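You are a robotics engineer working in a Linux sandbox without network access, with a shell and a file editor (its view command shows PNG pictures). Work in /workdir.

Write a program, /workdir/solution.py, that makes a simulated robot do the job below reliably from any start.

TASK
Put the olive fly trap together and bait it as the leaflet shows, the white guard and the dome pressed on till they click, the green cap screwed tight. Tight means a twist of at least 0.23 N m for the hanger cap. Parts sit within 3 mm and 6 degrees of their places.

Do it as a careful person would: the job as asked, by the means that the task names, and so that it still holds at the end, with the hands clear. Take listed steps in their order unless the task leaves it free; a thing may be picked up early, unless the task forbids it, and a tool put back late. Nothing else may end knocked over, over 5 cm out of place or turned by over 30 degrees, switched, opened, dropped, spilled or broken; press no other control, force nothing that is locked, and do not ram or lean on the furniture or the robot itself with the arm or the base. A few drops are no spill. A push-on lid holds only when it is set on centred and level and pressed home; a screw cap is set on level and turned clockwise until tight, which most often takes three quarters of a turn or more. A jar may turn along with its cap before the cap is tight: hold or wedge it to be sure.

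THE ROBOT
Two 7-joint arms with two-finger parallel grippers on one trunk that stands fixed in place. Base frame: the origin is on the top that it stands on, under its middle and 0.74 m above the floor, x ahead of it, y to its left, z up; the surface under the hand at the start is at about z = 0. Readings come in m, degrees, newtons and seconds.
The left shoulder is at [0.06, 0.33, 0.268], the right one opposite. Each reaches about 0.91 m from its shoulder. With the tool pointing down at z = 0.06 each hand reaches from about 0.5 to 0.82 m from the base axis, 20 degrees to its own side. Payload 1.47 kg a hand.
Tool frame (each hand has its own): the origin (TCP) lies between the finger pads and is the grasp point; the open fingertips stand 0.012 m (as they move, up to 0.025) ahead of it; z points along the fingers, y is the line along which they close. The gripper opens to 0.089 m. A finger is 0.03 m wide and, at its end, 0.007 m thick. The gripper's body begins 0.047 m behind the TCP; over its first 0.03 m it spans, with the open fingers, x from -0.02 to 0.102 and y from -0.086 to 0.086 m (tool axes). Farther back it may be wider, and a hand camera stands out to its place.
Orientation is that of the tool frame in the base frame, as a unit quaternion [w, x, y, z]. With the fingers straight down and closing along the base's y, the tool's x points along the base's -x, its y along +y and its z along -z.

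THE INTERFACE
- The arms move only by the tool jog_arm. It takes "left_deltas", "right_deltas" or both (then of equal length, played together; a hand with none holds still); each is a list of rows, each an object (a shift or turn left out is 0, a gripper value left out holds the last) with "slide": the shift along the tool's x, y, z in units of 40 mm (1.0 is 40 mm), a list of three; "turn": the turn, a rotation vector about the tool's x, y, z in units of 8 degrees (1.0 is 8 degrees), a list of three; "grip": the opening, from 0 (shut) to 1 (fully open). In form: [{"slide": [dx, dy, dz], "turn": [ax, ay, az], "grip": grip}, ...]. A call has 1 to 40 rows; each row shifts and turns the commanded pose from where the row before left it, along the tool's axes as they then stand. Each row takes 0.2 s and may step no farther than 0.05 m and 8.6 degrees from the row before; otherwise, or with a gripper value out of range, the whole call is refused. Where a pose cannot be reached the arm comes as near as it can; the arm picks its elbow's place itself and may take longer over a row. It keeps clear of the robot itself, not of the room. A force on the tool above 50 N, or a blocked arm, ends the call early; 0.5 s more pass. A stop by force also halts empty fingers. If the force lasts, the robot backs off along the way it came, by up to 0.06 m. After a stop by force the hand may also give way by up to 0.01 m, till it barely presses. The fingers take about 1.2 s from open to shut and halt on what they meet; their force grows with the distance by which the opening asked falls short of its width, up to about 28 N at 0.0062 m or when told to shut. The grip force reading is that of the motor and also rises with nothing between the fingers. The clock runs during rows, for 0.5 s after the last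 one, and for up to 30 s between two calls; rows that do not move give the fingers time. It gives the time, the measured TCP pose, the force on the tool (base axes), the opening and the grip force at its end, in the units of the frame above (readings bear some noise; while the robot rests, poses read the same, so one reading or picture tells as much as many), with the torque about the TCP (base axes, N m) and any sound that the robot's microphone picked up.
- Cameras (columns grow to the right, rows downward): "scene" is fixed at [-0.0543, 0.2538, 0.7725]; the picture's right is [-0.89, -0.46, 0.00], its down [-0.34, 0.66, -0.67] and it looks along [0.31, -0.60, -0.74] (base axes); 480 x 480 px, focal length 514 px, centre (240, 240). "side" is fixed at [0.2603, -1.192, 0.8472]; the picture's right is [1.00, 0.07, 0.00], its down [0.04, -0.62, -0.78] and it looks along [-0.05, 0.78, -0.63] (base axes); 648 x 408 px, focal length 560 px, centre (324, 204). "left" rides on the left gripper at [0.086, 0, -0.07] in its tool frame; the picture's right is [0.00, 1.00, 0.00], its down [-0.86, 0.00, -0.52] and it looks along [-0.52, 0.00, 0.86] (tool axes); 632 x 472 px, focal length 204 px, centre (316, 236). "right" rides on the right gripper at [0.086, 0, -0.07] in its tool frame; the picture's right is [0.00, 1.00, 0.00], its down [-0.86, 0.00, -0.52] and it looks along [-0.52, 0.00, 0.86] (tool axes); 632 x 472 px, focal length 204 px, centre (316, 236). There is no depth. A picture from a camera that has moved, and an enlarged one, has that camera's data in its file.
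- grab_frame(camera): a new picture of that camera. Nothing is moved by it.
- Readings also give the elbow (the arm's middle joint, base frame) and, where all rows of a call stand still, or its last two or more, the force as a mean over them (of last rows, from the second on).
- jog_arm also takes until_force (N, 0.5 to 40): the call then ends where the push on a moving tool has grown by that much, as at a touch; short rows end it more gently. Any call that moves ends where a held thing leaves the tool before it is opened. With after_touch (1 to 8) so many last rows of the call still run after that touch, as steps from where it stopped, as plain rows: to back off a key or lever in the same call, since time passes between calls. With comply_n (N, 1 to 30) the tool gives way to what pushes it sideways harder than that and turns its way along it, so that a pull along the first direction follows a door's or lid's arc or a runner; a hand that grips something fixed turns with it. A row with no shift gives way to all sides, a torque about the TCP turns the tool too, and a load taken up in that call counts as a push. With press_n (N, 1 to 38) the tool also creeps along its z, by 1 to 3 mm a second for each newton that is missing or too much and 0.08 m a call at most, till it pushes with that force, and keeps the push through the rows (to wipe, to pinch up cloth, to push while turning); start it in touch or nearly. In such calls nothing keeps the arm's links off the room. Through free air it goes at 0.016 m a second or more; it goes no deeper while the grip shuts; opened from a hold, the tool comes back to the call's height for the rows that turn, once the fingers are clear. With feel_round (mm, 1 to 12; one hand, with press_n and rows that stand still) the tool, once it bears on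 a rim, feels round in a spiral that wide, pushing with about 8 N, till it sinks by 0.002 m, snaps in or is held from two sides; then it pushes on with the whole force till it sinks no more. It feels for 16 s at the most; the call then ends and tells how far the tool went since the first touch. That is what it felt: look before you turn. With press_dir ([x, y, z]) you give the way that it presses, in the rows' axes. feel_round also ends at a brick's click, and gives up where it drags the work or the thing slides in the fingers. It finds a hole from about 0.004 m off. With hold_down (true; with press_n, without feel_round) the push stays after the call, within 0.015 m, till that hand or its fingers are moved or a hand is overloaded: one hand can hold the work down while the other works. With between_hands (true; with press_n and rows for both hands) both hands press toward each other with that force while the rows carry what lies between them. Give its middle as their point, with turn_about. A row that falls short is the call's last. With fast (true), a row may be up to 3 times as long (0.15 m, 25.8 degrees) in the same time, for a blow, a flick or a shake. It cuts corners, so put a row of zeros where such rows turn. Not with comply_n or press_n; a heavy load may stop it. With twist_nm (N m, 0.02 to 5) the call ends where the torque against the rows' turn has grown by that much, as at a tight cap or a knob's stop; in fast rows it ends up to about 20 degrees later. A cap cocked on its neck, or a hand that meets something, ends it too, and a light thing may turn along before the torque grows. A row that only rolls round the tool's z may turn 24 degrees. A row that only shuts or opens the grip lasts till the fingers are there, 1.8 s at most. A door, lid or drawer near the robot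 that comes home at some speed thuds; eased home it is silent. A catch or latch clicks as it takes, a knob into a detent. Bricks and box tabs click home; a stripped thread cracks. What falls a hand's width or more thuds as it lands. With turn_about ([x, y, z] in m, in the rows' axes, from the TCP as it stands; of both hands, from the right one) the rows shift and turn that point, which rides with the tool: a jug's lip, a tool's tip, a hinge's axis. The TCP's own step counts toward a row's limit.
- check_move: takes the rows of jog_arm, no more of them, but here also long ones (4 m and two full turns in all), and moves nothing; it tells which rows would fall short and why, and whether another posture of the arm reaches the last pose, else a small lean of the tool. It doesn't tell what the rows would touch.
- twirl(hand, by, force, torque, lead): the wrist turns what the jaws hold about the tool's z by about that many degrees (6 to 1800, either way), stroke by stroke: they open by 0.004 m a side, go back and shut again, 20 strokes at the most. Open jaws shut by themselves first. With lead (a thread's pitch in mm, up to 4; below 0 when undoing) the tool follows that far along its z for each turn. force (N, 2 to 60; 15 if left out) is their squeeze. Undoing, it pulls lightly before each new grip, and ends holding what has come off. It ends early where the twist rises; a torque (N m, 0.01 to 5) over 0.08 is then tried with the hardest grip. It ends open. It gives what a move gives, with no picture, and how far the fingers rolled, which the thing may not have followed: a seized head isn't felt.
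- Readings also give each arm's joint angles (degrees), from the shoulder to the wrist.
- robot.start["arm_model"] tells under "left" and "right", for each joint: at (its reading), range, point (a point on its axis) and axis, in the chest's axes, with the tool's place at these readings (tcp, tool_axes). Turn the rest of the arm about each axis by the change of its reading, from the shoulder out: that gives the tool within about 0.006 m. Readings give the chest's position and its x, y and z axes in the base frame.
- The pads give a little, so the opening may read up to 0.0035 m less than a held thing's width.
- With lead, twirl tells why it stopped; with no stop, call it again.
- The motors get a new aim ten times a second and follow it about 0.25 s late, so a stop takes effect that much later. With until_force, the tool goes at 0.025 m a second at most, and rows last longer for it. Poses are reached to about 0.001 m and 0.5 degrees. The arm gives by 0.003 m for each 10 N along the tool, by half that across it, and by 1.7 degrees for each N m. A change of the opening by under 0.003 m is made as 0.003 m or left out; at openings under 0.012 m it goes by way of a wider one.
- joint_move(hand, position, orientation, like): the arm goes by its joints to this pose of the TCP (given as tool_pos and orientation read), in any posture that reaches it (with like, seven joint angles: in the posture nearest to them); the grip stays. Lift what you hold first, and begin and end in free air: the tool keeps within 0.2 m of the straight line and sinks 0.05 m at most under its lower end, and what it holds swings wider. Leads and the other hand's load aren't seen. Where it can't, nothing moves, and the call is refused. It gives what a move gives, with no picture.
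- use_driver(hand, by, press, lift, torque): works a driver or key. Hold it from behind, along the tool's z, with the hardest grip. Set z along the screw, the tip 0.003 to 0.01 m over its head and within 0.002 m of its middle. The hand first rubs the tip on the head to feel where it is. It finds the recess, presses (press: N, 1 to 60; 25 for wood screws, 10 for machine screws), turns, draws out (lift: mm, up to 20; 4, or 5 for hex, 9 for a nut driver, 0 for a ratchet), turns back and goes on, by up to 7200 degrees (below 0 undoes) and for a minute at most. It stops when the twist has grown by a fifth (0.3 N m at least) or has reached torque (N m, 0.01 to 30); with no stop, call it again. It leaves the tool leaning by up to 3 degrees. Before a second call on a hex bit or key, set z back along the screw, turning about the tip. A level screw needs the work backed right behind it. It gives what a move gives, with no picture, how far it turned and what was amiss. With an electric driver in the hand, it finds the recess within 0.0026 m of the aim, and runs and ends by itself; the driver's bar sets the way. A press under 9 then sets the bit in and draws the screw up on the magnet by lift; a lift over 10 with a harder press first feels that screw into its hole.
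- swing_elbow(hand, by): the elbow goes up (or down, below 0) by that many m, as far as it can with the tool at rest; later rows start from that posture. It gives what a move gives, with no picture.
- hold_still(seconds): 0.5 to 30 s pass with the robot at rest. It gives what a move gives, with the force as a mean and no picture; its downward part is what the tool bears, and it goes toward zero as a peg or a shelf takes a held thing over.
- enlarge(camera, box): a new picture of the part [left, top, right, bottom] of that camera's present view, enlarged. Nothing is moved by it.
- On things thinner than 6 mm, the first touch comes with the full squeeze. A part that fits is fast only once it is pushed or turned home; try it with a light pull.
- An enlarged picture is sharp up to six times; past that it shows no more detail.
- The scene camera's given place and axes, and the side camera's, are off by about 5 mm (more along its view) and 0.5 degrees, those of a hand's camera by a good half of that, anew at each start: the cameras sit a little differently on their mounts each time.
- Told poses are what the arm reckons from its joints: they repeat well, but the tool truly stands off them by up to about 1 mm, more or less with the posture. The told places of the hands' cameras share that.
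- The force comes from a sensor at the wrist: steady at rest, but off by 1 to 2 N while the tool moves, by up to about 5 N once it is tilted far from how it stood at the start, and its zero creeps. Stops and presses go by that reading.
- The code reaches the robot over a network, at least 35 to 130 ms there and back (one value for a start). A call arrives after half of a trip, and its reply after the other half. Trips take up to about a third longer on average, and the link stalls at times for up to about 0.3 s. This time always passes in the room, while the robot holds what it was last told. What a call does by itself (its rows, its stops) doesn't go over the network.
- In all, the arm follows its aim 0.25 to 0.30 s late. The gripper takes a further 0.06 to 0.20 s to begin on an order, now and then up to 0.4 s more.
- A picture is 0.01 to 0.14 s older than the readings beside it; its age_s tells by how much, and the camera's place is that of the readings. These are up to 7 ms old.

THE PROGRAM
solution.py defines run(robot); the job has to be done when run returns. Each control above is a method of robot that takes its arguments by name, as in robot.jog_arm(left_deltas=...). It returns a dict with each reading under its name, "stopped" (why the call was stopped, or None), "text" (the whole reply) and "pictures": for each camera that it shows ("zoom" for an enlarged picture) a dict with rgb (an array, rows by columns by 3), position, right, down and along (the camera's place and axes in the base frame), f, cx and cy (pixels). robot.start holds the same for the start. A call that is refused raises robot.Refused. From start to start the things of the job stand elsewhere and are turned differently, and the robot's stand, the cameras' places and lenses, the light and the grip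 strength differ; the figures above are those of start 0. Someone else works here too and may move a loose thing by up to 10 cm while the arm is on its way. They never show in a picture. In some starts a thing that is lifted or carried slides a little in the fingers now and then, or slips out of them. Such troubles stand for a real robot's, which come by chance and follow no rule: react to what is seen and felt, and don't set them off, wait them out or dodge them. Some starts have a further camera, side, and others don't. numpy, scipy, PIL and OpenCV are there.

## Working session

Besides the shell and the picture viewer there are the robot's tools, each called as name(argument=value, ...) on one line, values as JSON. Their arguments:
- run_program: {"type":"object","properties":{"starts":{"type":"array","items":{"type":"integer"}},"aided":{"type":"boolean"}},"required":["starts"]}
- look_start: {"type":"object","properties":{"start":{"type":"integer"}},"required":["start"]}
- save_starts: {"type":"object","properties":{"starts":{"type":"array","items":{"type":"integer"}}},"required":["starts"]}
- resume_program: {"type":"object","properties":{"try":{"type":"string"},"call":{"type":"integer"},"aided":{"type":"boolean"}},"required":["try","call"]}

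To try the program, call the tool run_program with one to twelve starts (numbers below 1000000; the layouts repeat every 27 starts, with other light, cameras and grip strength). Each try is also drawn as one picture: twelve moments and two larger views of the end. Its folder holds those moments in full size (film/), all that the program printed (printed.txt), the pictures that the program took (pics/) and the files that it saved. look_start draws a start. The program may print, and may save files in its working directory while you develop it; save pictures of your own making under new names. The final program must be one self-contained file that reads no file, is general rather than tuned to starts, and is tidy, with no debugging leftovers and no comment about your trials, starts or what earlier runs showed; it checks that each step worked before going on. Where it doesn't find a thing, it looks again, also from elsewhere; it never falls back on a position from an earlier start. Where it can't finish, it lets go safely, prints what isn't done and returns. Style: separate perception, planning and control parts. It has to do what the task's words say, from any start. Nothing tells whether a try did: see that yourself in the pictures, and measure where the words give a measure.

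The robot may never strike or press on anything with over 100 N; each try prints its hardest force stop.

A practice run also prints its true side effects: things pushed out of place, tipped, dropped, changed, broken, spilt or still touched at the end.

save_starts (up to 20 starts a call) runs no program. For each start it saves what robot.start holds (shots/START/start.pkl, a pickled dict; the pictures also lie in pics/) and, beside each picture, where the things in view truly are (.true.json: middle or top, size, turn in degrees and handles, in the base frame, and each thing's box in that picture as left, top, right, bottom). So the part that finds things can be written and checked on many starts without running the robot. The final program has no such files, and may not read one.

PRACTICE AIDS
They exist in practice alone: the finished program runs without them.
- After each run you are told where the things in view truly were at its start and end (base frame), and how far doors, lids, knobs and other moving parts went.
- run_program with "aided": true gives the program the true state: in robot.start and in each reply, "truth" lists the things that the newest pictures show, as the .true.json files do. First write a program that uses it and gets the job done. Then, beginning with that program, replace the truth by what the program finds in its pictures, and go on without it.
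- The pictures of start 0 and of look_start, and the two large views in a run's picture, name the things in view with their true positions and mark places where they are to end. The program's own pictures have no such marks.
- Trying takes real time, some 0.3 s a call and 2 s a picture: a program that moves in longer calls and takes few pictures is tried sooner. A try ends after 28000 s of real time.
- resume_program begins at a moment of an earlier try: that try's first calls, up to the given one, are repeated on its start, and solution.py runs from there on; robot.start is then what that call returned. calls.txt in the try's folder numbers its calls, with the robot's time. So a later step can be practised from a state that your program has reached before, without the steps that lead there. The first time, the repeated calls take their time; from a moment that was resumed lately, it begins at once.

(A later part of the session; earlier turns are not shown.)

```bash
cd /workdir && cat src/d_planning.py | tail -n +251; cat src/e_control.py
```

```text
        for end in (1, -1) if shape.reversible and lies else (1,):
            point = thing.middle + end * (lift + shape.waist_height - thing.shape.height / 2) * axis
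            for yaw, lean in attitudes:
                axes = tool_axes(yaw, lean)
                hold = pose([0, 0, 0], axes_along(end * axis @ axes))
                last = release_leans(shape, hold, lean)[0][-1] if lies else lean
                outlook = lies * penalty(last, -60, -25) if stands_up(shape, hold, last) else max(4.0, tilt_at(hold, last) / 12 - 4)
                release = tool_axes(yaw, last)
                for cost, spot in self._pad_spots(width, axes, point[2] - floor, release, lift + shape.waist_height - floor):
                    tools.append(pose(point - axes @ spot, axes))
                    releases.append(pose(point + 0.01 * UP, release))
                    costs.append(cost + abs(lean) / 60 + outlook)
        if not tools:
            return []
        extra = {hand: costs + lies * np.minimum(self.strain(hand, np.array(releases)), 2.5) for hand in HANDS}
        return self._grasps(thing, tools, width, extra, 160)

    def endwise_grasps(self, thing):
        """Grasps by its two ends, for a thing that has rolled up against something and has no room for a finger beside it."""
        if abs(thing.tilt - 90) > 15:
            return []
        shape, depth, tools, costs = thing.shape, thing.middle[2] - PAD_CLEARANCE, [], []
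        beyond_tips = [(0.0, (fingertip_reach(shape.height) + shape.hub) * UP)]
        for flip, skew, lean in product((90, 270), (0, -12, 12), (-45, -30, -22, -15, 0, 15, 30)):
            axes = tool_axes(heading(thing.frame[:3, 2]) + flip + skew, lean)
            for cost, spot in beyond_tips if shape.hub else self._pad_spots(shape.height, axes, depth, axes, depth):
                tools.append(pose(thing.middle - axes @ spot, axes))
                costs.append(5.0 + cost + abs(lean) / 60 + abs(skew) / 12)
        return self._grasps(thing, tools, shape.height, dict.fromkeys(HANDS, np.array(costs)), 168)

    @staticmethod
    def _pad_spots(width, axes, depth, last_axes, last_depth):
        """Where between the pads to have a point of a thing, as (cost, place in the tool frame).

        The pads may reach `depth` below the point as they take it, and should keep within `last_depth` as they let it go.
        Besides the safest spot there is one nearer to the fingertips, for a thing that stands in a corner.
        """
        tip = fingertip_reach(width)
        spots = np.array([(x, 0, tip - back) for x in np.arange(-0.011, 0.0111, 0.001) for back in np.arange(0.003, 0.022, 0.001)])
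        corners = np.array([(-0.016, 0, tip), (0.016, 0, tip)]) - spots[:, None]
        cover = np.minimum(0.016 - np.abs(spots[:, 0]), tip - spots[:, 2])
        fall = np.maximum(0.0, -last_depth - (corners @ last_axes[2]).min(axis=1))
        cost = np.where((corners @ axes[2]).min(axis=1) > -depth, 2 * np.clip(1 - cover / 0.012, 0, 1) ** 2 + 100 * fall, np.inf)
        reach = spots @ axes.T @ unit(axes[:, 2] * [1, 1, 0])
        return [(cost[i], spots[i]) for i in {np.argmin(cost), np.argmin(cost - 90 * reach)} if np.isfinite(cost[i])]

    # ---- where to put things ----

    def placings(self, hand, load):
        """Tool poses that put a held thing on its seat, as (cost, pose), the best first."""
        shape, hold = load.thing.shape, load.hold
        lean = upright_lean(hold)
        origin = (self.world.base.frame @ load.thing.seat)[:3, 3]
        tips = (np.linalg.inv(hold) @ [0, 0, fingertip_reach(load.width), 1])[:3]
        if abs(lean) > 10 or tilt_at(hold, lean) > 10 or tips[2] < shape.grip_height - 0.005 or np.hypot(*tips[:2]) > 0.011:
            return []
        yaws = YAWS
        if shape is TABLET:
            offset = -(tool_axes(0, lean) @ (hold[:3, 3] - [0, 0, fingertip_reach(load.width)]))[0]
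            if abs(abs(offset) - TABLET_OFFSET) > 0.0016 + 0.1 * (tips[2] - shape.grip_height) or abs(lean) > 6:
                return []
            yaws = [heading(origin - self.world.base.frame[:3, 3]) + (180 if offset > 0 else 0)]
        tools = np.array([tool_for(hold, origin, yaw, lean) for yaw in yaws])
        cost = self._approach_cost(hand, tools, load.width + 0.01, [load.thing] + self.world.trap())
        return [(cost[i], tools[i]) for i in np.argsort(cost) if np.isfinite(cost[i])]

    def _free_spots(self, load, here, shunned):
        """Spots on the table with room for what is held, and their costs: nearness counts, and distance from the shunned places."""
        spots = grid(np.arange(0.1, 0.52, 0.03), self.world.midline + np.arange(-0.45, 0.46, 0.03)).reshape(-1, 3)
        spots = np.vstack([here * [1, 1, 0], spots])
        probes = spots + [0, 0, 0.02]
        free = np.minimum(self.world.gap(probes, within=0.2), sphere_gap(probes[:, None], 0.03, self.world.stand))
        cost = (2 * penalty(free - load.thing.shape.radius, 0.02, 0.075) + 4 * np.linalg.norm(spots - spots[0], axis=1)
                + 2 * penalty(self.world.backdrop_gap(probes) - load.thing.shape.radius, 0.035, 0.11))
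        for place in shunned:
            cost += 1.5 * np.exp(-(np.linalg.norm((spots - place)[:, :2], axis=1) / 0.06) ** 2)
        return spots[np.isfinite(cost)], cost[np.isfinite(cost)]

    def _handiness(self, hand, spots, spread):
        """How awkward it is for a hand to work straight down on each spot, and `spread` around it."""
        shoulder = self.arms[hand].shoulder
        shifts = [spread * level_direction(bearing) for bearing in (0, 90, 180, 270)] if spread else [0.0]
        return np.max([self.strain(hand, np.array([pose(spot + shift + z * UP, tool_axes(heading(spot - shoulder) + 180)) for spot in spots]))
                       for shift in shifts for z in (0.04, 0.16)], axis=0)

    def _righting_cost(self, shape, frames):
        """How hard it would be to take a part that lies with its middle in each of these frames so that it can be stood up."""
        lean = LEAN_RANGE[1] - (90 - shape.rights_from)
        tools = np.array([pose(frame[:3, 3], tool_axes(heading(frame[:3, 2]), lean)) for frame in frames])
        tools = raised(tools, np.maximum(0.03 - tools[:, 2, 3], 0.008))
        return np.min([self._approach_cost(hand, tools, 2 * shape.waist_radius + 0.018, []) for hand in HANDS], axis=0)

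    def set_downs(self, hand, load, start, leans, shunned, takers):
        """Tool poses with one of these leans that leave a held thing on a free spot, as (cost, pose), the best first.

        From there some hand must be able to go on with it: to stand it up if it lies, and else
        to take it from above, which is best done by one of the `takers`.
        """
        shape = load.thing.shape
        centred, stands = load.hold @ pose(shape.middle, np.eye(3)), stands_up(shape, load.hold, leans[0])
        spots, spot_costs = self._free_spots(load, (start @ centred)[:3, 3], shunned)
        if stands and len(spots):
            spread = 0.05 if load.thing is self.world.base else 0.0
            spot_costs += 2 * np.min([self._handiness(taker, spots, spread) + 1.5 * (taker not in takers) for taker in HANDS], axis=0)
        order = [i for i in np.argsort(spot_costs) if np.isfinite(spot_costs[i])]
        best = order[:60] + order[60::3]
        spheres, tools, costs = self.body(load.width, load), [], []
        for lean in leans:
            attitude_only = pose([0, 0, 0], tool_axes(0, lean))[None]
            lowest = self.headroom(attitude_only, spheres)[0]
            fall = self.headroom(attitude_only, spheres[-len(shape.skin):])[0] - lowest
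            for spin in np.arange(-180, 180, 30):
                tools += [at_height(tool_for(centred, spots[i], attitude(start)[0] + spin, lean), -lowest) for i in best]
                costs += list(spot_costs[best] + abs(spin) / 250 + 100 * fall + stands * tilt_at(load.hold, lean) / 40)
        if not tools:
            return []
        tools = np.array(tools)
        cost = costs + self._approach_cost(hand, tools, load.width + 0.012, [], roll_limit=ROLL_LIMIT + 10)
        fit = np.flatnonzero(np.isfinite(cost))
        if not stands and len(fit):
            cost[fit] += 2 * self._righting_cost(shape, tools[fit] @ centred)
        return [(cost[i], tools[i]) for i in np.argsort(cost) if np.isfinite(cost[i])]

    def viewpoints(self, hand, point, height, rolls=(0, 45, -45, 90, -90), back=0.0):
        """Poses with the fingers `height` above a point, or `back` beyond it as the camera sees it; the easiest first."""
        bearing = heading(point - self.arms[hand].shoulder)
        axes = [tool_axes(bearing + 180 + roll) for roll in rolls]
        tools = np.array([pose(point + height * UP - back * a[:, 0], a) for a in axes])
        cost = self.strain(hand, tools) + penalty(self.room(tools, self.body(FULL_OPENING)), 0.01, 0.03)
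        return [tools[i] for i in np.argsort(cost, kind="stable") if np.isfinite(cost[i])]

    def beside(self, hand, load, tool):
        """Poses next to one above the trap, from which the camera sees the base past the held dome."""
        shifts = [0.07 * (np.cos(a) * tool[:3, 0] + np.sin(a) * tool[:3, 1]) for a in np.radians([180, 140, -140, 100, -100])]
        tools = np.array([shifted(tool, shift * [1, 1, 0]) for shift in shifts])
        cost = self.strain(hand, tools) + penalty(self.room(tools, self.body(load.width, load)), 0.004, 0.01)
        return [tools[i] for i in np.argsort(cost + 0.1 * np.arange(len(cost))) if np.isfinite(cost[i])]

    def roll_range(self, hand, tool, joints):
        """How far the tool may be rolled over the trap: (back, on), clockwise from above counting as positive."""
        arm = self.arms[hand]
        middle = -joints[6] * np.sign(arm.axes[6] @ arm.tool[:3, 2])
        turns = np.arange(middle - 100, middle + 101, 10)
        tools = np.array([pose(tool[:3, 3], tool[:3, :3] @ turn(UP, degrees)) for degrees in turns])
        free = np.isfinite(self.strain(hand, tools, roll_limit=180)) & (self.room(tools, self.body(0.064), self.world.trap()) > 0.008)
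        blocked = turns[~free]
        return max([turns[0] - 10, *blocked[blocked < 0]]) + 10, min([turns[-1] + 10, *blocked[blocked > 0]]) - 10

    # ---- ways ----

    def ways_out(self, hand, tool, opening, load):
        """Poses a little way off in free air, the likeliest first: an empty hand backs off along its fingers, a load goes straight up."""
        outward = unit((tool[:3, 3] - self.arms[hand].shoulder) * [1, 1, 0])
        slants = [APPROACH * unit(UP + turn(UP, bearing) @ outward) for bearing in (0, 180, 90, 270)]
        shifts = [0.02 * UP] * bool(load) + [-APPROACH * tool[:3, 2], APPROACH * UP, *slants]
        spheres = self.body(opening, load)
        rooms = [self.room(np.array([shifted(tool, share * shift) for share in np.linspace(0, 1, 6)]), spheres) for shift in shifts]
        return [shifted(tool, shift) for shift, room in zip(shifts, rooms) if room.min() > min(room[0], 0.003) - 0.001]

    def sweep_is_free(self, hand, start, goal, opening):
        """Whether the empty hand keeps well clear of everything while the joints go evenly from one posture to another."""
        postures = np.linspace(start, goal, 25)
        tools, spheres = self.arms[hand].tool_poses(postures), self.body(opening)
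        return (self.room(tools, spheres).min() > 0.025 and self.headroom(tools, spheres).min() > 0.06
                and self._self_gap(hand, postures, opening).min() > 0.002)

    def route(self, hand, start, goal, opening, load=None):
        """Tool poses from start to goal: round the shoulder, over whatever is in the way. None if there is no way.

        An empty hand travels high. A load is kept as low as it can be, so that a slip does no harm.
        """
        shoulder = self.arms[hand].shoulder
        first, last = (np.array([heading(tool[:3, 3] - shoulder), np.hypot(*(tool[:3, 3] - shoulder)[:2]),
                                 wrap(attitude(tool)[0] - heading(tool[:3, 3] - shoulder) - 180), attitude(tool)[1]])
                       for tool in (start, goal))
        floor = 0.0 if load else TRAVEL_HEIGHT
        if apart(start, goal) < 0.03:
            floor = min(floor, max(start[2, 3], goal[2, 3]))
        outward = np.array([0, 1.0, 0, 0])
        detours = [[], [first + (0.38 - first[1]) * outward, last + (0.38 - last[1]) * outward],
                   [np.r_[last[:2], first[2:]]], [np.r_[first[:2], last[2:]]],
                   [first + (last[1] - first[1]) * outward], [last + (first[1] - last[1]) * outward],
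                   [first + 0.07 * outward, last + 0.07 * outward], [first - 0.07 * outward, last - 0.07 * outward]]
        for corners in detours:
            steps = [first]
            for corner in [*corners, last]:
                swing, stretch, roll, bow = np.abs(corner - steps[-1])
                count = max(np.hypot(stretch, np.radians(swing) * corner[1]) / 0.02, (roll + swing) / 10, bow / 10, 1)
                steps += list(np.linspace(steps[-1], corner, int(np.ceil(count)) + 1)[1:])
            tools = np.array([pose([*(shoulder + radius * level_direction(bearing))[:2], 0], tool_axes(bearing + 180 + spin, lean))
                              for bearing, radius, spin, lean in steps])
            spheres = self.body(opening, load)
            tools[:, 2, 3] = self._heights(tools, spheres, floor, start[2, 3], goal[2, 3])
            gaps = np.minimum(self.room(tools, spheres), sphere_gap(self._placed(tools, spheres), spheres[:, 3], self.world.stand))
            if gaps[1:].min() > 0.002 and np.isfinite(self.strain(hand, tools[1:], opening, 175)).all():
                return [*tools, goal]
        return None

    def _heights(self, tools, spheres, floor, start, goal):
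        """Heights for a row of tool poses that clear all things: one rise and one fall, neither too steep."""
        heights = np.arange(max(floor, 0.02), 0.44, 0.012)
        room = np.array([self.room(raised(tools, z), spheres) for z in heights])
        cramped = room < np.minimum(0.018, room.max(axis=0) - 0.001)
        needed = np.maximum(np.maximum(0.02 - self.headroom(tools, spheres), floor), (cramped * (heights[:, None] + 0.012)).max(axis=0))
        needed = ndimage.maximum_filter1d(needed, 3)
        needed[[0, -1]] = np.maximum(needed[[0, -1]], [start, goal])
        needed = np.minimum(np.maximum.accumulate(needed), np.maximum.accumulate(needed[::-1])[::-1])
        index = np.arange(len(needed))
        return (needed - 0.03 * np.abs(index - index[:, None])).max(axis=1)


# ======================================================================================
# Control
# ======================================================================================

class Control:
    """Moves the arms, and tells what they feel and hear."""

    def __init__(self, robot):
        self.robot, self.reading = robot, robot.start
        self.held = dict.fromkeys(HANDS)
        self.aims = {hand: self.tool(hand) for hand in HANDS}
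        self.clicks = 0

    def tool(self, hand):
        w, x, y, z = self.reading[f"{hand}_orientation"]
        return pose(self.reading[f"{hand}_tool_pos"], Rotation.from_quat([x, y, z, w]).as_matrix())

    def opening(self, hand):
        return self.reading[f"{hand}_width"]

    def joints(self, hand):
        return np.array(self.reading[f"{hand}_joint angles"])

    def twist(self, hand):
        return self.reading[f"{hand}_ft_torque"][2]

    def _note(self, hand, reading, aim=None, feeling=False):
        """Takes in a reply. True if the call ended at the touch that it was feeling for.

        Rows count from the commanded pose, which the arm follows only to within its play: so that
        pose is kept here, and taken from the readings only when the robot has changed it.
        """
        self.reading = reading
        kept = aim is not None and not reading.get("stopped") and np.abs((aim - self.tool(hand)) * [0.1, 0.1, 0.1, 1]).max() < 0.0018
        self.aims[hand] = aim if kept else self.tool(hand)
        self.clicks += any(sound in str(reading.get("heard", "")) for sound in ("snap", "click"))
        stopped = reading.get("stopped") or ""
        if self.held[hand] and ("left the tool" in stopped or self.opening(hand) < self.held[hand] - 0.006):
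            self.held[hand] = None
            raise Setback("it slipped out of the fingers")
        if stopped and not feeling:
            raise Setback(f"the arm {stopped}")
        if any("out of reach" in key for key in reading):
            raise Setback("the arm fell short")
        return bool(stopped)

    def _jog(self, hand, rows, aim=None, **options):
        try:
            reading = self.robot.jog_arm(**{f"{hand}_deltas": rows}, **options)
        except self.robot.Refused as refusal:
            raise Setback(f"a move was refused: {refusal}") from refusal
        return self._note(hand, reading, aim, "until_force" in options or "twist_nm" in options)

    @staticmethod
    def _row(start, goal):
        step = np.linalg.inv(start) @ goal
        return {"slide": (step[:3, 3] / 0.04).tolist(), "turn": (Rotation.from_matrix(step[:3, :3]).as_rotvec(degrees=True) / 8).tolist()}

    @staticmethod
    def _pace_out(start, path, stride):
        """Poses along a path, about a stride or a matching turn apart."""
        corners = [start, *path]
        turns = [Rotation.from_matrix(a[:3, :3].T @ b[:3, :3]).as_rotvec() for a, b in zip(corners, path)]
        legs = [max(np.linalg.norm(b[:3, 3] - a[:3, 3]) / stride, np.degrees(np.linalg.norm(spin)) / 7, 1e-6)
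                for a, b, spin in zip(corners, path, turns)]
        marks = np.concatenate([[0], np.cumsum(legs)])
        poses = []
        for mark in np.linspace(0, marks[-1], int(np.ceil(marks[-1])) + 1)[1:]:
            i = min(np.searchsorted(marks, mark), len(legs)) - 1
            share, a, b = (mark - marks[i]) / legs[i], corners[i], path[i]
            poses.append(pose(a[:3, 3] + share * (b[:3, 3] - a[:3, 3]), a[:3, :3] @ Rotation.from_rotvec(share * turns[i]).as_matrix()))
        return poses

    def can_follow(self, hand, path):
        """Whether the robot itself finds every pose of a path in reach."""
        poses = [self.aims[hand]] + self._pace_out(self.aims[hand], path, 0.02)
        poses = [poses[i] for i in np.linspace(0, len(poses) - 1, min(len(poses), 41)).round().astype(int)]
        try:
            reply = self.robot.check_move(**{f"{hand}_deltas": [self._row(a, b) for a, b in zip(poses, poses[1:])]})
        except self.robot.Refused:
            return False
        return not any("fall short" in key for key in reply)

    def follow(self, hand, path, stride=0.022, **options):
        """Moves along a path, a stride at a time. True if it ended early at a touch that was asked for."""
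        poses = self._pace_out(self.aims[hand], path, stride)
        for first in range(0, len(poses), 40):
            part = poses[first:first + 40]
            if self._jog(hand, [self._row(a, b) for a, b in zip([self.aims[hand]] + part, part)], part[-1], **options):
                return True
        return False

    def rise(self, hand, height, stride=0.015):
        self.follow(hand, [raised(self.aims[hand], height)], stride)

    def feel_down(self, hand, goal, force=4.0, stride=0.002):
        """Moves slowly to a pose. True if it met something on the way."""
        return self.follow(hand, [goal], stride, until_force=force)

    def take_posture(self, hand, tool, posture):
        """Goes to a pose by the joints. False if the robot finds no way there."""
        x, y, z, w = Rotation.from_matrix(tool[:3, :3]).as_quat().tolist()
        try:
            reading = self.robot.joint_move(hand=hand, position=tool[:3, 3].tolist(), orientation=[w, x, y, z], like=posture.tolist())
        except self.robot.Refused:
            return False
        self._note(hand, reading, tool)
        return True

    def open(self, hand, opening):
        self.held[hand] = None
        self._jog(hand, [{"grip": float(min(1.0, opening / FULL_OPENING))}], self.aims[hand])

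    def shut(self, hand, width):
        """Shuts the fingers. True if they hold something of about this width."""
        self._jog(hand, [{"grip": 0.0}], self.aims[hand])
        if abs(self.opening(hand) - width) < 0.003:
            self.held[hand] = self.opening(hand)
        return self.held[hand] is not None

    def weigh(self, hand):
        """The weight that hangs on the hand, give or take the sensor's zero."""
        self._note(hand, self.robot.hold_still(seconds=1.0), self.aims[hand])
        return -self.reading[f"{hand}_force"][2]

    def press_till_click(self, hand):
        """Pushes down, harder each time, till something clicks. True if it did."""
        clicks = self.clicks
        for force in (20, 28, 35, 40):
            self.feel_down(hand, raised(self.tool(hand), -0.03), force, 0.0015)
            if self.clicks > clicks:
                return True
        return False

    def roll(self, hand, degrees, step, **options):
        """Turns the tool about its axis; clockwise from above is positive. True if a twist ended it."""
        count = int(np.ceil(abs(degrees) / step))
        return self._jog(hand, [{"turn": [0.0, 0.0, degrees / count / 8]}] * count, **options)

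    def bear(self, hand, force, degrees=0.0):
        """Pushes down with a force, turns clockwise and rests, so that the twist can be read."""
        rows = [{"turn": [0.0, 0.0, degrees / 16]}] * 2 + [{}] * 3 if degrees else [{}] * 8
        self._jog(hand, rows, press_n=force)
```

```bash
cd /workdir && head -270 src/f_job.py
```

```text
# ======================================================================================
# The job
# ======================================================================================

TRIES = 16
TIGHT, TIGHT_ENOUGH = 0.33, 0.27  # N m
TRAP_WEIGHT = 1.6  # N
NUDGES = [(0, 0), (0, 0), (0.8, 0), (-0.8, 0), (0, 0.8), (0, -0.8), (1.6, 0), (-1.6, 0)]


class Step:
    """The mounting of one part.

    The heights are those of the part's lower end over the table: where it meets what takes it (entry), where
    the hand aims to leave it (aim), the highest at which it has found its way in (accept), and its last (home).
    """

    def __init__(self, thing, entry, aim, accept):
        self.thing, self.shape = thing, thing.shape
        self.entry, self.aim, self.accept, self.home = entry, aim, accept, thing.seat[2, 3]
        self.fastened = self.shape not in (GUARD, DOME, CAP)
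        self.tried, self.returns = [], 0


class Job:
    """The steps of the leaflet, each checked before the next."""

    def __init__(self, robot):
        start = robot.start
        chest = pose(start["chest position"], np.array(start["chest axes"]).T)
        arms = {hand: Arm(start["arm_model"][hand], chest) for hand in HANDS}
        self.world = world = World(np.vstack([mast_spheres(), column_spheres(arms)]))
        self.control = Control(robot)
        self.planner = Planner(arms, world)
        self.eyes = Eyes(robot, self.control, arms, world)
        self.hand = self.load = None
        self.sought = []
        self.steps = [*(Step(tablet, entry=0.010, aim=0.002, accept=0.0083) for tablet in world.tablets),
                      Step(world.guard, entry=0.042, aim=0.030, accept=0.0375),
                      Step(world.dome, entry=0.042, aim=0.027, accept=0.0345),
                      Step(world.cage, entry=0.138, aim=0.101, accept=0.112),
                      Step(world.lure, entry=0.151, aim=0.120, accept=0.135),
                      Step(world.cap, entry=0.141, aim=0.128, accept=0.1345)]

    @property
    def step(self):
        return self.steps[0]

    @property
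    def tool(self):
        return self.control.tool(self.hand)

    def run(self):
        try:
            self.retry("looking the table over", self.survey)
            while self.steps:
                self.retry(self.step.shape.name, self.mount)
                self.steps.pop(0)
        except Trouble as trouble:
            print(f"Stopped: {trouble}. Not done: {', '.join(step.shape.name for step in self.steps)}.")
        self.withdraw()
        if not self.steps:
            print("The trap is put together and baited.")

    def retry(self, name, action):
        """Repeats an action till it reports that it is done. Whatever goes wrong in it counts as a setback."""
        for _ in range(TRIES):
            try:
                if action():
                    return
            except Exception as setback:
                print(f"{name}: {setback}")
                self.regain()
        raise Trouble(f"{name} did not work out")

    def mount(self):
        """One go at the present step. False if something only got to a better place on the table."""
        step = self.step
        if step.thing.mounted:
            self.come_back()
            if step.fastened:
                return True
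        elif not self.bring():
            return False
        if step.shape is CAP:
            self.screw_tight()
        if self.load:
            self.let_go(0.0045 if step.shape is TABLET else 0.012)
        if not step.fastened:
            self.press_home()
        self.control.follow(self.hand, [at_height(self.tool, step.home + step.shape.top + 0.055)], 0.012)
        if not self.eyes.sits(self.hand, step.thing, 0.003):
            raise Setback("it does not show in its place")
        return True

    # ---- getting about ----

    def way_to(self, goal, then=(), opening=None):
        """A route to a pose that the robot can follow, as well as the poses after it; or None."""
        path = self.planner.route(self.hand, self.tool, goal, opening or self.control.opening(self.hand), self.load)
        return path if path and self.control.can_follow(self.hand, [*path, *then]) else None

    def travel(self, goal):
        """Takes a route to a pose. False if there is none."""
        path = self.way_to(goal)
        if path:
            self.control.follow(self.hand, path)
        return bool(path)

    def swing(self, goal):
        """Goes to a pose by the joints, which brings the elbow on top. False if the way is not free."""
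        hand, control = self.hand, self.control
        posture = self.planner.posture(hand, goal)
        return (self.planner.sweep_is_free(hand, control.joints(hand), posture, control.opening(hand))
                and control.take_posture(hand, goal, posture))

    def leap(self, goal):
        """Swings the empty hand to a high pose if that takes quite another posture, by way of easier poses if need be."""
        hand, control = self.hand, self.control
        posture = self.planner.posture(hand, goal)
        alike = np.abs(control.joints(hand) - posture)[:3].max() < 20
        if self.load or alike or not self.planner.sweep_is_free(hand, posture, posture, control.opening(hand)):
            return False
        self.lift_to(max(TRAVEL_HEIGHT, goal[2, 3] - 0.1))
        for way_point in (self.planner.drawn_in(hand, self.tool), self.planner.drawn_in(hand, goal)):
            if self.swing(goal):
                return True
            if not self.swing(way_point) and self.travel(way_point):
                self.swing(way_point)
        return self.swing(goal)

    def reach(self, goal):
        """Goes to a pose one way or the other. False if there is no way."""
        return self.leap(goal) or self.travel(goal)

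    def rest(self):
        if self.hand:
            goal = self.planner.lookouts(self.hand)[0]
            if not self.reach(goal):
                self.lift_to(0.33)
                if not self.control.take_posture(self.hand, goal, self.planner.posture(self.hand, goal)):
                    raise Setback("the arm finds no way back")
            self.leap(goal)
            self.hand = None

    def use(self, hand):
        """One hand works at a time, while the other rests."""
        if hand != self.hand:
            self.rest()
            self.hand = hand

    def lift_to(self, z):
        for goal in (z, (z + self.tool[2, 3]) / 2):
            if goal > self.tool[2, 3] + 0.002 and self.control.can_follow(self.hand, [at_height(self.tool, goal)]):
                self.control.rise(self.hand, goal - self.tool[2, 3])
                return

    def back_off(self, failures=0):
        """Draws the hand into free air, by another way after each failure. An empty one then goes up high."""
        hand, control = self.hand, self.control
        if self.load or failures or self.tool[2, 3] < TRAVEL_HEIGHT - 0.05:
            ways = self.planner.ways_out(hand, self.tool, control.opening(hand), self.load)[failures:]
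            goal = next((goal for goal in ways if control.can_follow(hand, [goal])), None)
            if goal is not None:
                control.follow(hand, [goal], 0.015)
        if not self.load:
            self.lift_to(max(TRAVEL_HEIGHT, self.world.trap_top() + 0.05))

    def regain(self):
        """After a setback: notes what was lost, and gets the hand into free air."""
        for failures in range(4) if self.hand else ():
            try:
                if self.load and self.load.thing.mounted:
                    self.let_go(0.008)
                elif self.load and not self.control.held[self.hand]:
                    self.world.lose(self.load.thing, self.tool[:3, 3])
                    self.load = None
                return self.back_off(failures)
            except Setback as setback:
                print(f"backing off: {setback}")

    def withdraw(self):
        """Puts down what is held, on a free spot or else where it is, and takes the hands clear."""
        for put_down in [self.set_down] * 2 + [self.release] * 3:
            try:
                if self.load:
                    put_down()
                return self.rest()
            except Setback as setback:
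                print(f"withdrawing: {setback}")
                self.regain()

    # ---- looking ----

    def survey(self):
        """Takes both arms to their places of rest, and from there has each look over its half of the table."""
        for self.hand in HANDS:
            self.lift_to(0.35)
        self.hand = None
        waiting = sorted(HANDS, key=lambda hand: -abs(self.control.tool(hand)[1, 3]))
        for hand in waiting * 2:
            goal = self.planner.lookouts(hand)[0]
            if hand in waiting and self.control.take_posture(hand, goal, self.planner.posture(hand, goal)):
                waiting.remove(hand)
        if waiting:
            raise Setback("the arms find no way to their places of rest")
        shots = []
        for hand in HANDS:
            self.use(hand)
            self.control.open(hand, FULL_OPENING)
            shots += [self.eyes.shoot(hand) for lookout in self.planner.lookouts(hand) if self.reach(lookout)]
        self.eyes.take_stock(shots)
        return True

    def missing(self):
        return [thing for thing in self.world.loose() if thing.frame is None and not (self.load and thing is self.load.thing)]

    def wanted(self):
        """The missing parts to look for: those that are needed now, and those that have not been looked for yet."""
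        return [thing for thing in self.missing() if thing in (self.world.base, self.step.thing) or thing not in self.sought]

    def find_missing(self):
        """Looks from one place after another till it is known where the parts are."""
        for hand in [self.hand] if self.load else sorted(HANDS, key=lambda hand: hand != self.hand):
            if self.wanted():
                self.use(hand)
                self.lift_to(0.27)
                places = [thing.last_place * [1, 1, 0] for thing in self.wanted() if thing.last_place is not None]
                near = [tool for place in places for tool in self.planner.viewpoints(hand, place, 0.27, back=0.03)[:3]]
                for lookout in near + self.planner.lookouts(hand)[::-1] + self.planner.further_lookouts(hand):
                    if self.wanted() and self.reach(lookout):
                        self.eyes.glance(hand, self.load)
        self.sought = self.missing()
        for thing in self.wanted():
            raise Setback(f"the {thing.shape.name} is nowhere to be seen")

    # ---- taking and leaving things ----

    def bring(self):
        """Takes a part and puts it on its seat. False if something only got to a better place on the table."""
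        step = self.step
        if not self.load or self.world.base in self.missing():
            self.find_missing()
        if not self.load:
            self.take_something()
        if self.load.thing is step.thing and self.insert():
            self.world.mount(step.thing)
            return True
        self.set_down()
        return False

    def trap_stands_badly(self):
        """Whether the trap had better be moved before the next steps. That is easiest while the base is bare."""
        moves = sum(thing is self.world.base for thing, _ in self.step.tried)
        bare = len(self.world.trap()) == 1
        cost = max(min(self.planner.seating_costs(step.thing).values()) for step in self.steps[:1 + bare])
        return cost > (1.2 if bare else 4.0) + 2 * moves or len(self.step.tried) > 6 and not moves

    def take_something(self):
        """Picks up the step's part; or the trap, if that stands badly; or what keeps the hands from the part."""
        part = self.step.thing
        for thing in ([self.world.base] if self.trap_stands_badly() else []) + [part] + self.world.neighbours(part):
            for grasp in self.grasps_for(thing):
                path = self.way_to_grasp(grasp)
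                if path:
                    return self.pick(thing, grasp, path)
        raise Setback("no hand can take it where it is")
```

```bash
cd /workdir && tail -n +271 src/f_job.py; cat mkdrop.py; cat dev/trace.py
```

```text
    def grasps_for(self, thing):
        """Grasps in the order in which to try them: first those that lead straight to the seat, last those like ones tried before."""
        step, planner = self.step, self.planner

        def ranked(grasps, count):
            before = [grasp for tried, grasp in step.tried if tried is thing]
            grasps = sorted((grasp._replace(cost=grasp.cost + 0.8 * sum(likeness(grasp, other) for other in before)) for grasp in grasps),
                            key=lambda grasp: grasp.cost)[:count]
            return sorted(grasps, key=lambda grasp: (grasp.cost // 2, grasp.hand != grasps[0].hand))

        if thing.shape is TABLET and self.world.in_bowl(thing, thing.middle):
            yield from ranked(planner.bowl_grasps(thing), 4)
            return
        if thing is step.thing:
            yield from ranked([grasp for grasp in planner.seating_grasps(thing) if grasp.cost < 3.0 + len(step.tried)], 12)
        yield from ranked(planner.staging_grasps(thing) + planner.endwise_grasps(thing), 60)

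    def way_to_grasp(self, grasp):
        """Gets the hand ready, and returns its route to a pose above the grasp; None if the robot cannot carry the grasp out."""
        self.use(grasp.hand)
        entry = shifted(grasp.tool, APPROACH * grasp.way_out)
        above = at_height(entry, max(TRAVEL_HEIGHT, entry[2, 3]))
        self.leap(above)
        return self.way_to(above, [entry, grasp.tool], grasp.opening) or self.way_to(entry, [grasp.tool], grasp.opening)

    def pick(self, thing, grasp, path):
        """Comes up to a thing, looking again on the way, and grips it."""
        hand, control, was = self.hand, self.control, thing.frame
        control.open(hand, grasp.opening)
        control.follow(hand, path)
        if self.eyes.glance(hand):
            raise Setback("things are not where they were")
        self.step.tried.append((thing, grasp))
        clear = max(0.035, (thing.middle[2] + thing.shape.top / 2 + 0.04 - grasp.tool[2, 3]) / grasp.way_out[2])
        entry, hover = (shifted(grasp.tool, length * grasp.way_out) for length in (APPROACH, min(clear, APPROACH)))
        control.follow(hand, [follow_thing(tool, was, thing) for tool in (entry, hover)])
        if self.eyes.watch(hand, thing):
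            raise Setback("it is not where it was")
        control.follow(hand, [follow_thing(shifted(hover, -0.005 * grasp.way_out), was, thing)])
        if control.feel_down(hand, follow_thing(grasp.tool, was, thing), stride=0.004):
            raise Setback("the fingers met something")
        self.eyes.refine(hand, thing)
        goal = follow_thing(grasp.tool, was, thing)
        if np.linalg.norm(goal[:3, 3] - self.tool[:3, 3]) > 0.0008:
            control.follow(hand, [goal])
        if not control.shut(hand, grasp.width):
            control.open(hand, max(grasp.opening, control.opening(hand) + 0.008))
            raise Setback("the fingers did not close on it as they should")
        self.load = Load(thing, hold_of(thing, self.tool), grasp.width)
        self.world.place(thing, None)
        if not control.can_follow(hand, [raised(self.tool, 0.03)]):
            control.follow(hand, [shifted(self.tool, APPROACH * grasp.way_out)], 0.015)

    def let_go(self, spare):
        """Opens the fingers. A part that is on the trap has told by its place in the hand where the trap is."""
        load, base = self.load, self.world.base
        if load.thing.mounted:
            self.world.place(base, shifted(base.frame, (self.tool @ load.hold - load.thing.frame)[:3, 3] * [1, 1, 0]))
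        self.load = None
        self.control.open(self.hand, load.width + spare)

    def review_load(self):
        self.load = self.load._replace(hold=self.eyes.hold(self.hand, self.load))

    def choose_set_down(self):
        """A pose that leaves what is held on the table, upright if that can be done, and the route to just above it."""
        load, step = self.load, self.step
        takers = HANDS
        if load.thing is step.thing and self.world.base.frame is not None:
            takers = [hand for hand, cost in self.planner.seating_costs(step.thing).items() if cost < 3]
        grasps = [grasp.tool for thing, grasp in step.tried if thing is load.thing]
        taken_at = attitude(grasps[-1])[1]
        for leans in release_leans(load.thing.shape, load.hold, taken_at):
            righted = tilt_at(load.hold, taken_at) - tilt_at(load.hold, leans[0]) > 25
            shunned = [] if righted else [tool[:3, 3] for tool in grasps]
            for _, tool in self.planner.set_downs(self.hand, load, self.tool, leans, shunned, takers)[:90:3]:
                path = self.way_to(raised(tool, 0.015), [tool])
                if path:
                    return tool, path
        raise Setback("there is no spot to put it down on")

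    def set_down(self):
        """Leaves what is held on a free spot of the table."""
        tool, path = self.choose_set_down()
        self.control.follow(self.hand, path)
        planned = self.load.hold
        self.review_load()
        swing = Rotation.from_matrix(self.load.hold[:3, :3] @ planned[:3, :3].T).as_rotvec(degrees=True)[1]
        if abs(swing) > 20:
            raise Setback("it has swung between the fingers")
        if abs(swing) > 2:
            yaw, lean = attitude(tool)
            self.control.follow(self.hand, [pose(self.tool[:3, 3], tool_axes(yaw, np.clip(lean + swing, *LEAN_RANGE)))])
        self.release()

    def release(self):
        """Lowers what is held till it touches, lets go of it and backs off."""
        thing = self.load.thing
        lowest = self.planner.headroom(self.tool[None], self.planner.body(self.load.width, self.load))[0]
        self.control.feel_down(self.hand, raised(self.tool, -lowest - 0.012))
        self.world.place(thing, thing.shape.settled(self.tool @ self.load.hold))
        self.let_go(0.012)
        self.back_off()

    # ---- putting things together ----

    def line_up(self):
        """Brings what is held over its seat, and returns the pose that would seat it; None if that cannot be done."""
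        hand, step, planner = self.hand, self.step, self.planner
        above = self.world.trap_top() + 0.012 - step.home
        for _ in range(4):
            placings = [tool for _, tool in planner.placings(hand, self.load)[:8]]
            tool = next((tool for tool in placings if self.way_to(raised(tool, above), [tool])), None)
            if tool is None:
                return None
            stops = planner.beside(hand, self.load, raised(tool, above)) if step.shape is DOME else [raised(tool, above)]
            if not any(map(self.reach, stops)):
                return None
            self.review_load()
            if not self.eyes.watch(hand, self.world.base, self.load):
                yaw = attitude(tool)[0]
                tool = min((tool for _, tool in planner.placings(hand, self.load)),
                           key=lambda tool: abs(wrap(attitude(tool)[0] - yaw)), default=None)
                if tool is not None:
                    self.control.follow(hand, [raised(tool, above)], 0.012)
                return tool
            if self.world.base.frame is None:
                break
        raise Setback("the trap is not where it was")

    def insert(self):
        """Lowers what is held into its seat, feeling for the way in. False if that does not work the way it is held.

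        A cap with which the trap comes up has caught its thread, and is in as well.
        """
        hand, step, control = self.hand, self.step, self.control
        for nudge in NUDGES:
            tool = self.line_up()
            if tool is None:
                return False
            tool, weight = shifted(tool, tool[:3, :2] @ nudge * [0.001, 0.001, 0]), control.weigh(hand)
            for height, stride in ((step.entry + 0.006, 0.004), (step.entry + 0.002, 0.002), (step.aim, 0.002)):
                if control.feel_down(hand, raised(tool, height - step.home), stride=stride):
                    break
            if not self.is_in():
                control.bear(hand, 5)
            if self.is_in():
                return True
            control.rise(hand, 0.012)
            if step.shape is CAP and control.weigh(hand) - weight > TRAP_WEIGHT / 2:
                return control.feel_down(hand, tool)
        return False

    def is_in(self):
        return (self.tool @ self.load.hold)[2, 3] < self.step.accept

    def come_back(self):
        """Returns to the trap after a setback, from another side each time, and makes sure that the part is still on it."""
        step, world = self.step, self.world
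        self.find_missing()
        costs = self.planner.seating_costs(step.thing)
        self.use(min(HANDS, key=lambda hand: costs[hand]))
        self.control.open(self.hand, 0.065)
        step.returns += 1
        lookouts = self.planner.viewpoints(self.hand, world.base.frame[:3, 3], world.trap_top() + 0.08)
        if not any(map(self.reach, lookouts[step.returns % 3:] + lookouts)):
            raise Setback("there is no way back to the trap")
        if self.eyes.watch(self.hand, world.base):
            raise Setback("the trap is not where it was")
        stuck = not step.fastened and step.shape is not CAP and step.returns % 3 == 0
        if stuck or not self.eyes.sits(self.hand, step.thing, 0.003 if step.fastened else 0.008):
            step.thing.mounted, step.fastened = False, step.shape not in (GUARD, DOME, CAP)
            self.eyes.watch(self.hand, step.thing)
            raise Setback("it has to be put on again")

    def press_home(self):
        """Presses the part on the trap down with the fingertips, till it clicks."""
        hand, step, opening = self.hand, self.step, 0.025
        top = step.home + step.shape.height + fingertip_reach(opening)
        goal = pose([*step.thing.frame[:2, 3], top], tool_axes(attitude(self.tool)[0]))
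        self.control.follow(hand, [at_height(self.tool, top + 0.014)], 0.012)
        self.control.open(hand, opening)
        self.control.follow(hand, [raised(goal, 0.01)])
        if not self.control.feel_down(hand, raised(goal, -0.004), force=3) or self.tool[2, 3] > top + 0.006:
            raise Setback("it does not lie ready to be pressed")
        step.fastened = self.control.press_till_click(hand)
        if not step.fastened:
            raise Setback("it did not click")

    def grip_cap(self, z):
        """Grips the cap on the trap anew, turned back as far as there is room, with the TCP at this height."""
        hand, cap, width = self.hand, self.step.thing, 2 * CAP.grip_radius
        if self.load:
            self.let_go(0.011)
        goal = pose([*cap.frame[:2, 3], z], tool_axes(attitude(self.tool)[0]))
        self.control.follow(hand, [at_height(goal, max(z, self.tool[2, 3]) + 0.006)])
        self.control.roll(hand, self.planner.roll_range(hand, goal, self.control.joints(hand))[0] - 0.01, 22)
        self.control.feel_down(hand, pose(goal[:3, 3], tool_axes(attitude(self.tool)[0])), stride=0.004)
        if not self.control.shut(hand, width):
            self.control.open(hand, width + 0.012)
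            raise Setback("the cap is not between the fingers")
        self.load = Load(cap, pose([0, 0, self.tool[2, 3] - self.step.home], tool_axes(0)), width)

    def screw_tight(self):
        """Runs the cap down its thread, then tightens it with the palm on its loop, which keeps the trap from turning along."""
        hand, step, control = self.hand, self.step, self.control
        for _ in range(8):
            stroke = self.planner.roll_range(hand, self.tool, control.joints(hand))[1] if self.load else 0.0
            if stroke > 10 and control.roll(hand, stroke, 16, press_n=11, twist_nm=0.11):
                break
            self.grip_cap(step.home + CAP.grip_height + 0.003 + fingertip_reach(2 * CAP.grip_radius))
        palm_on_loop = step.home + CAP.top - PALM_DEPTH
        for force in (30, 36, 36):
            self.grip_cap(palm_on_loop + 0.001)
            control.bear(hand, force)
            slack, twists = control.twist(hand), []
            while len(twists) < 2 or len(twists) < 10 and min(twists[-2:]) < TIGHT:
                control.bear(hand, force, 5.0)
                twists.append(control.twist(hand) - max(slack, 0.0))
            step.fastened = np.mean(twists[-2:]) > TIGHT_ENOUGH and self.tool[2, 3] < palm_on_loop + 0.002
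            if step.fastened:
                print(f"The cap took a twist of {np.mean(twists[-2:]):.2f} N m.")
                return
        raise Setback("it is not down and tight")


def run(robot):
    Job(robot).run()
"""mkdrop.py RUN STEP 'drops' [key=value ...]: builds solution.py for a resume with forced drops and prints the call to resume at."""
import sys,pickle,os,re
run,step,drops=sys.argv[1],int(sys.argv[2]),eval(sys.argv[3]); extra={k:eval(v) for k,v in(a.split('=') for a in sys.argv[4:])}
d=pickle.load(open(f'runs/{run}/log.pkl','rb')); order=[6,7,5,1,3,4,2]
if step: l=next(l for l in d['log'] if l['tag']=='sits' and l['thing']==order[step-1] and l['result'])
else: l=dict([l for l in d['log'] if l['tag']=='survey'][-1],after=d['stock']['after'])
blob=pickle.dumps(dict(start=d['start'],stock=d['stock'],entry=dict(after=l['after'],hand=l['hand'])))
calls=[re.match(r'(\d+) ([\d.]+) s (\w+)',x).groups() for x in open(f'runs/{run}/calls.txt')]
call=max(int(n) for n,t,k in calls if float(t)<=l['time']+0.06 and k in('jog_arm','joint_move'))
open('/tmp/cfg.py','w').write('\n\nCFG=%r\n'%dict(run=run,step=step,drops=drops,blob=blob,**extra))
os.system('sh mk.sh "dev/trace.py /tmp/cfg.py dev/drop.py"'); print(run,'call',call)


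import pickle
LOG=[]; TRACE=open('trace.txt','w')
def _trace():
    import time,inspect,builtins
    global print
    def print(*a,**k):
        builtins.print(*a,**k); builtins.print(*a,file=TRACE,flush=True)
    def tr(*a): builtins.print(*a,file=TRACE,flush=True)
    def stack(n=3): return '<'.join([f.function for f in inspect.stack(0)[2:10] if f.function not in('rise','take_posture','swing','_jog','follow','retry','<lambda>','run','wrapper','<module>','travel','reach','_view','_close_view','<listcomp>')][:n])
    note=Control._note
    def _note(self,hand,reading,aim=None,feeling=False):
        self.reading=reading
        T=self.tool(hand); y,l=attitude(T); q=reading[hand+'_joint angles']
        tr('  %6.1f %s %-28s p%s y%4.0f l%3.0f w%.1f F%s Tz%.2f q3 %.0f q6 %.0f q7 %.0f %s %s'%(reading['time'],hand[0],stack(),(T[:3,3]*1000).round(1).tolist(),y,l,reading[hand+'_width']*1000,reading[hand+'_force'],reading[hand+'_ft_torque'][2],q[2],q[5],q[6],(reading.get('stopped') or '')[:90],{k:str(v)[:100] for k,v in reading.items() if k=='heard' or 'reach' in k} or ''))
        return note(self,hand,reading,aim,feeling)
    Control._note=_note
    cf=Control.can_follow
    def can_follow(self,hand,path):
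        real=self.robot.check_move; got=[]
        class P:
            Refused=self.robot.Refused
            def check_move(s,**kw):
                r=real(**kw); got.append(r['text']); return r
        robot=self.robot; self.robot=P()
        try: ok=cf(self,hand,path)
        finally: self.robot=robot
        if not ok: tr('   CANNOT',hand,path[-1][:3,3].round(3),np.round(attitude(path[-1])),(got or ['refused'])[0][:230].replace('\n',' '))
        return ok
    Control.can_follow=can_follow
    def state(w): return dict(frames=[None if t.frame is None else t.frame.copy() for t in w.things],seats=[t.seat if t.mounted else None for t in w.things])
    shoot=Eyes.shoot
    def shoot2(s,hand,point=None,radius=None):
        shot=shoot(s,hand,point,radius); p=dict(shot.picture); p['png']=cv2.imencode('.jpg',p.pop('rgb'),[1,97])[1]
        LOG.append(dict(tag='survey',hand=hand,pic=p,time=s.control.reading['time'],tools={h:s.control.tool(h) for h in HANDS},openings={h:s.control.opening(h) for h in HANDS},joints={h:s.control.joints(h) for h in HANDS},**state(s.world)))
        return shot
    Eyes.shoot=shoot2
    def wrap_eye(name):
        f=getattr(Eyes,name)
        def wrapper(s,*a):
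            n=len(LOG); before=state(s.world); r=f(s,*a); w=s.world
            th=next((x for x in a if isinstance(x,Thing)),None); ld=next((x for x in a if isinstance(x,Load)),None)
            if len(LOG)>n: LOG[n].update(tag=name,thing=th and w.things.index(th),load=ld and (w.things.index(ld.thing),ld.hold,ld.width),result=r,after=state(w))
            ch=[]
            for t,b in zip(w.things,before['frames']):
                if t.mounted or (b is None and t.frame is None): continue
                if t.frame is None: ch.append(t.shape.name+' LOST')
                elif b is None: ch.append('%s at %s tilt %.0f h %.0f'%(t.shape.name,(t.middle*1000).round().tolist(),t.tilt,heading(t.frame[:3,2 if t.tilt>20 else 0])))
                elif b is not t.frame and np.abs(b-t.frame).max()>1e-6: ch.append('%s %s turn %.0f'%(t.shape.name,((t.middle-carry(b,t.shape.middle))*1000).round(1).tolist(),np.degrees(Rotation.from_matrix(b[:3,:3].T@t.frame[:3,:3]).magnitude())))
            if name=='hold': r2='same' if r is ld.hold else 'CHANGED %s lean %.0f'%(((carry(r,ld.thing.shape.middle)-carry(ld.hold,ld.thing.shape.middle))*1000).round(1).tolist(),upright_lean(r)-upright_lean(ld.hold))
            else: r2=r
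            tr('     #%d %s %s -> %s  %s'%(n,name,(th or (ld and ld.thing)).shape.name if th or ld else '',r2,'; '.join(ch)))
            if name=='take_stock': STOCK.update(colours=s.table_colours,mounts=s.mounts,leaflet=w.leaflet_front,boxes=w.box_front,after=state(w))
            return r
        setattr(Eyes,name,wrapper)
    for name in('glance','watch','refine','hold','sits','take_stock'): wrap_eye(name)
    def guard(name):
        f=getattr(Job,name)
        def wrapper(s,*a):
            try: return f(s,*a)
            except Setback: raise
            except Exception:
                import traceback; print('BUG',traceback.format_exc()); raise
        setattr(Job,name,wrapper)
    guard('mount'); guard('survey')
STOCK={}
_trace()
def run(robot):
    import time; t=time.time()
    try: Job(robot).run()
    finally:
        pickle.dump(dict(log=LOG,stock=STOCK,start={k:v for k,v in robot.start.items() if k!='pictures'}),open('log.pkl','wb')); print('real',round(time.time()-t),'cpu',round(time.process_time()),'pictures',len(LOG))
```

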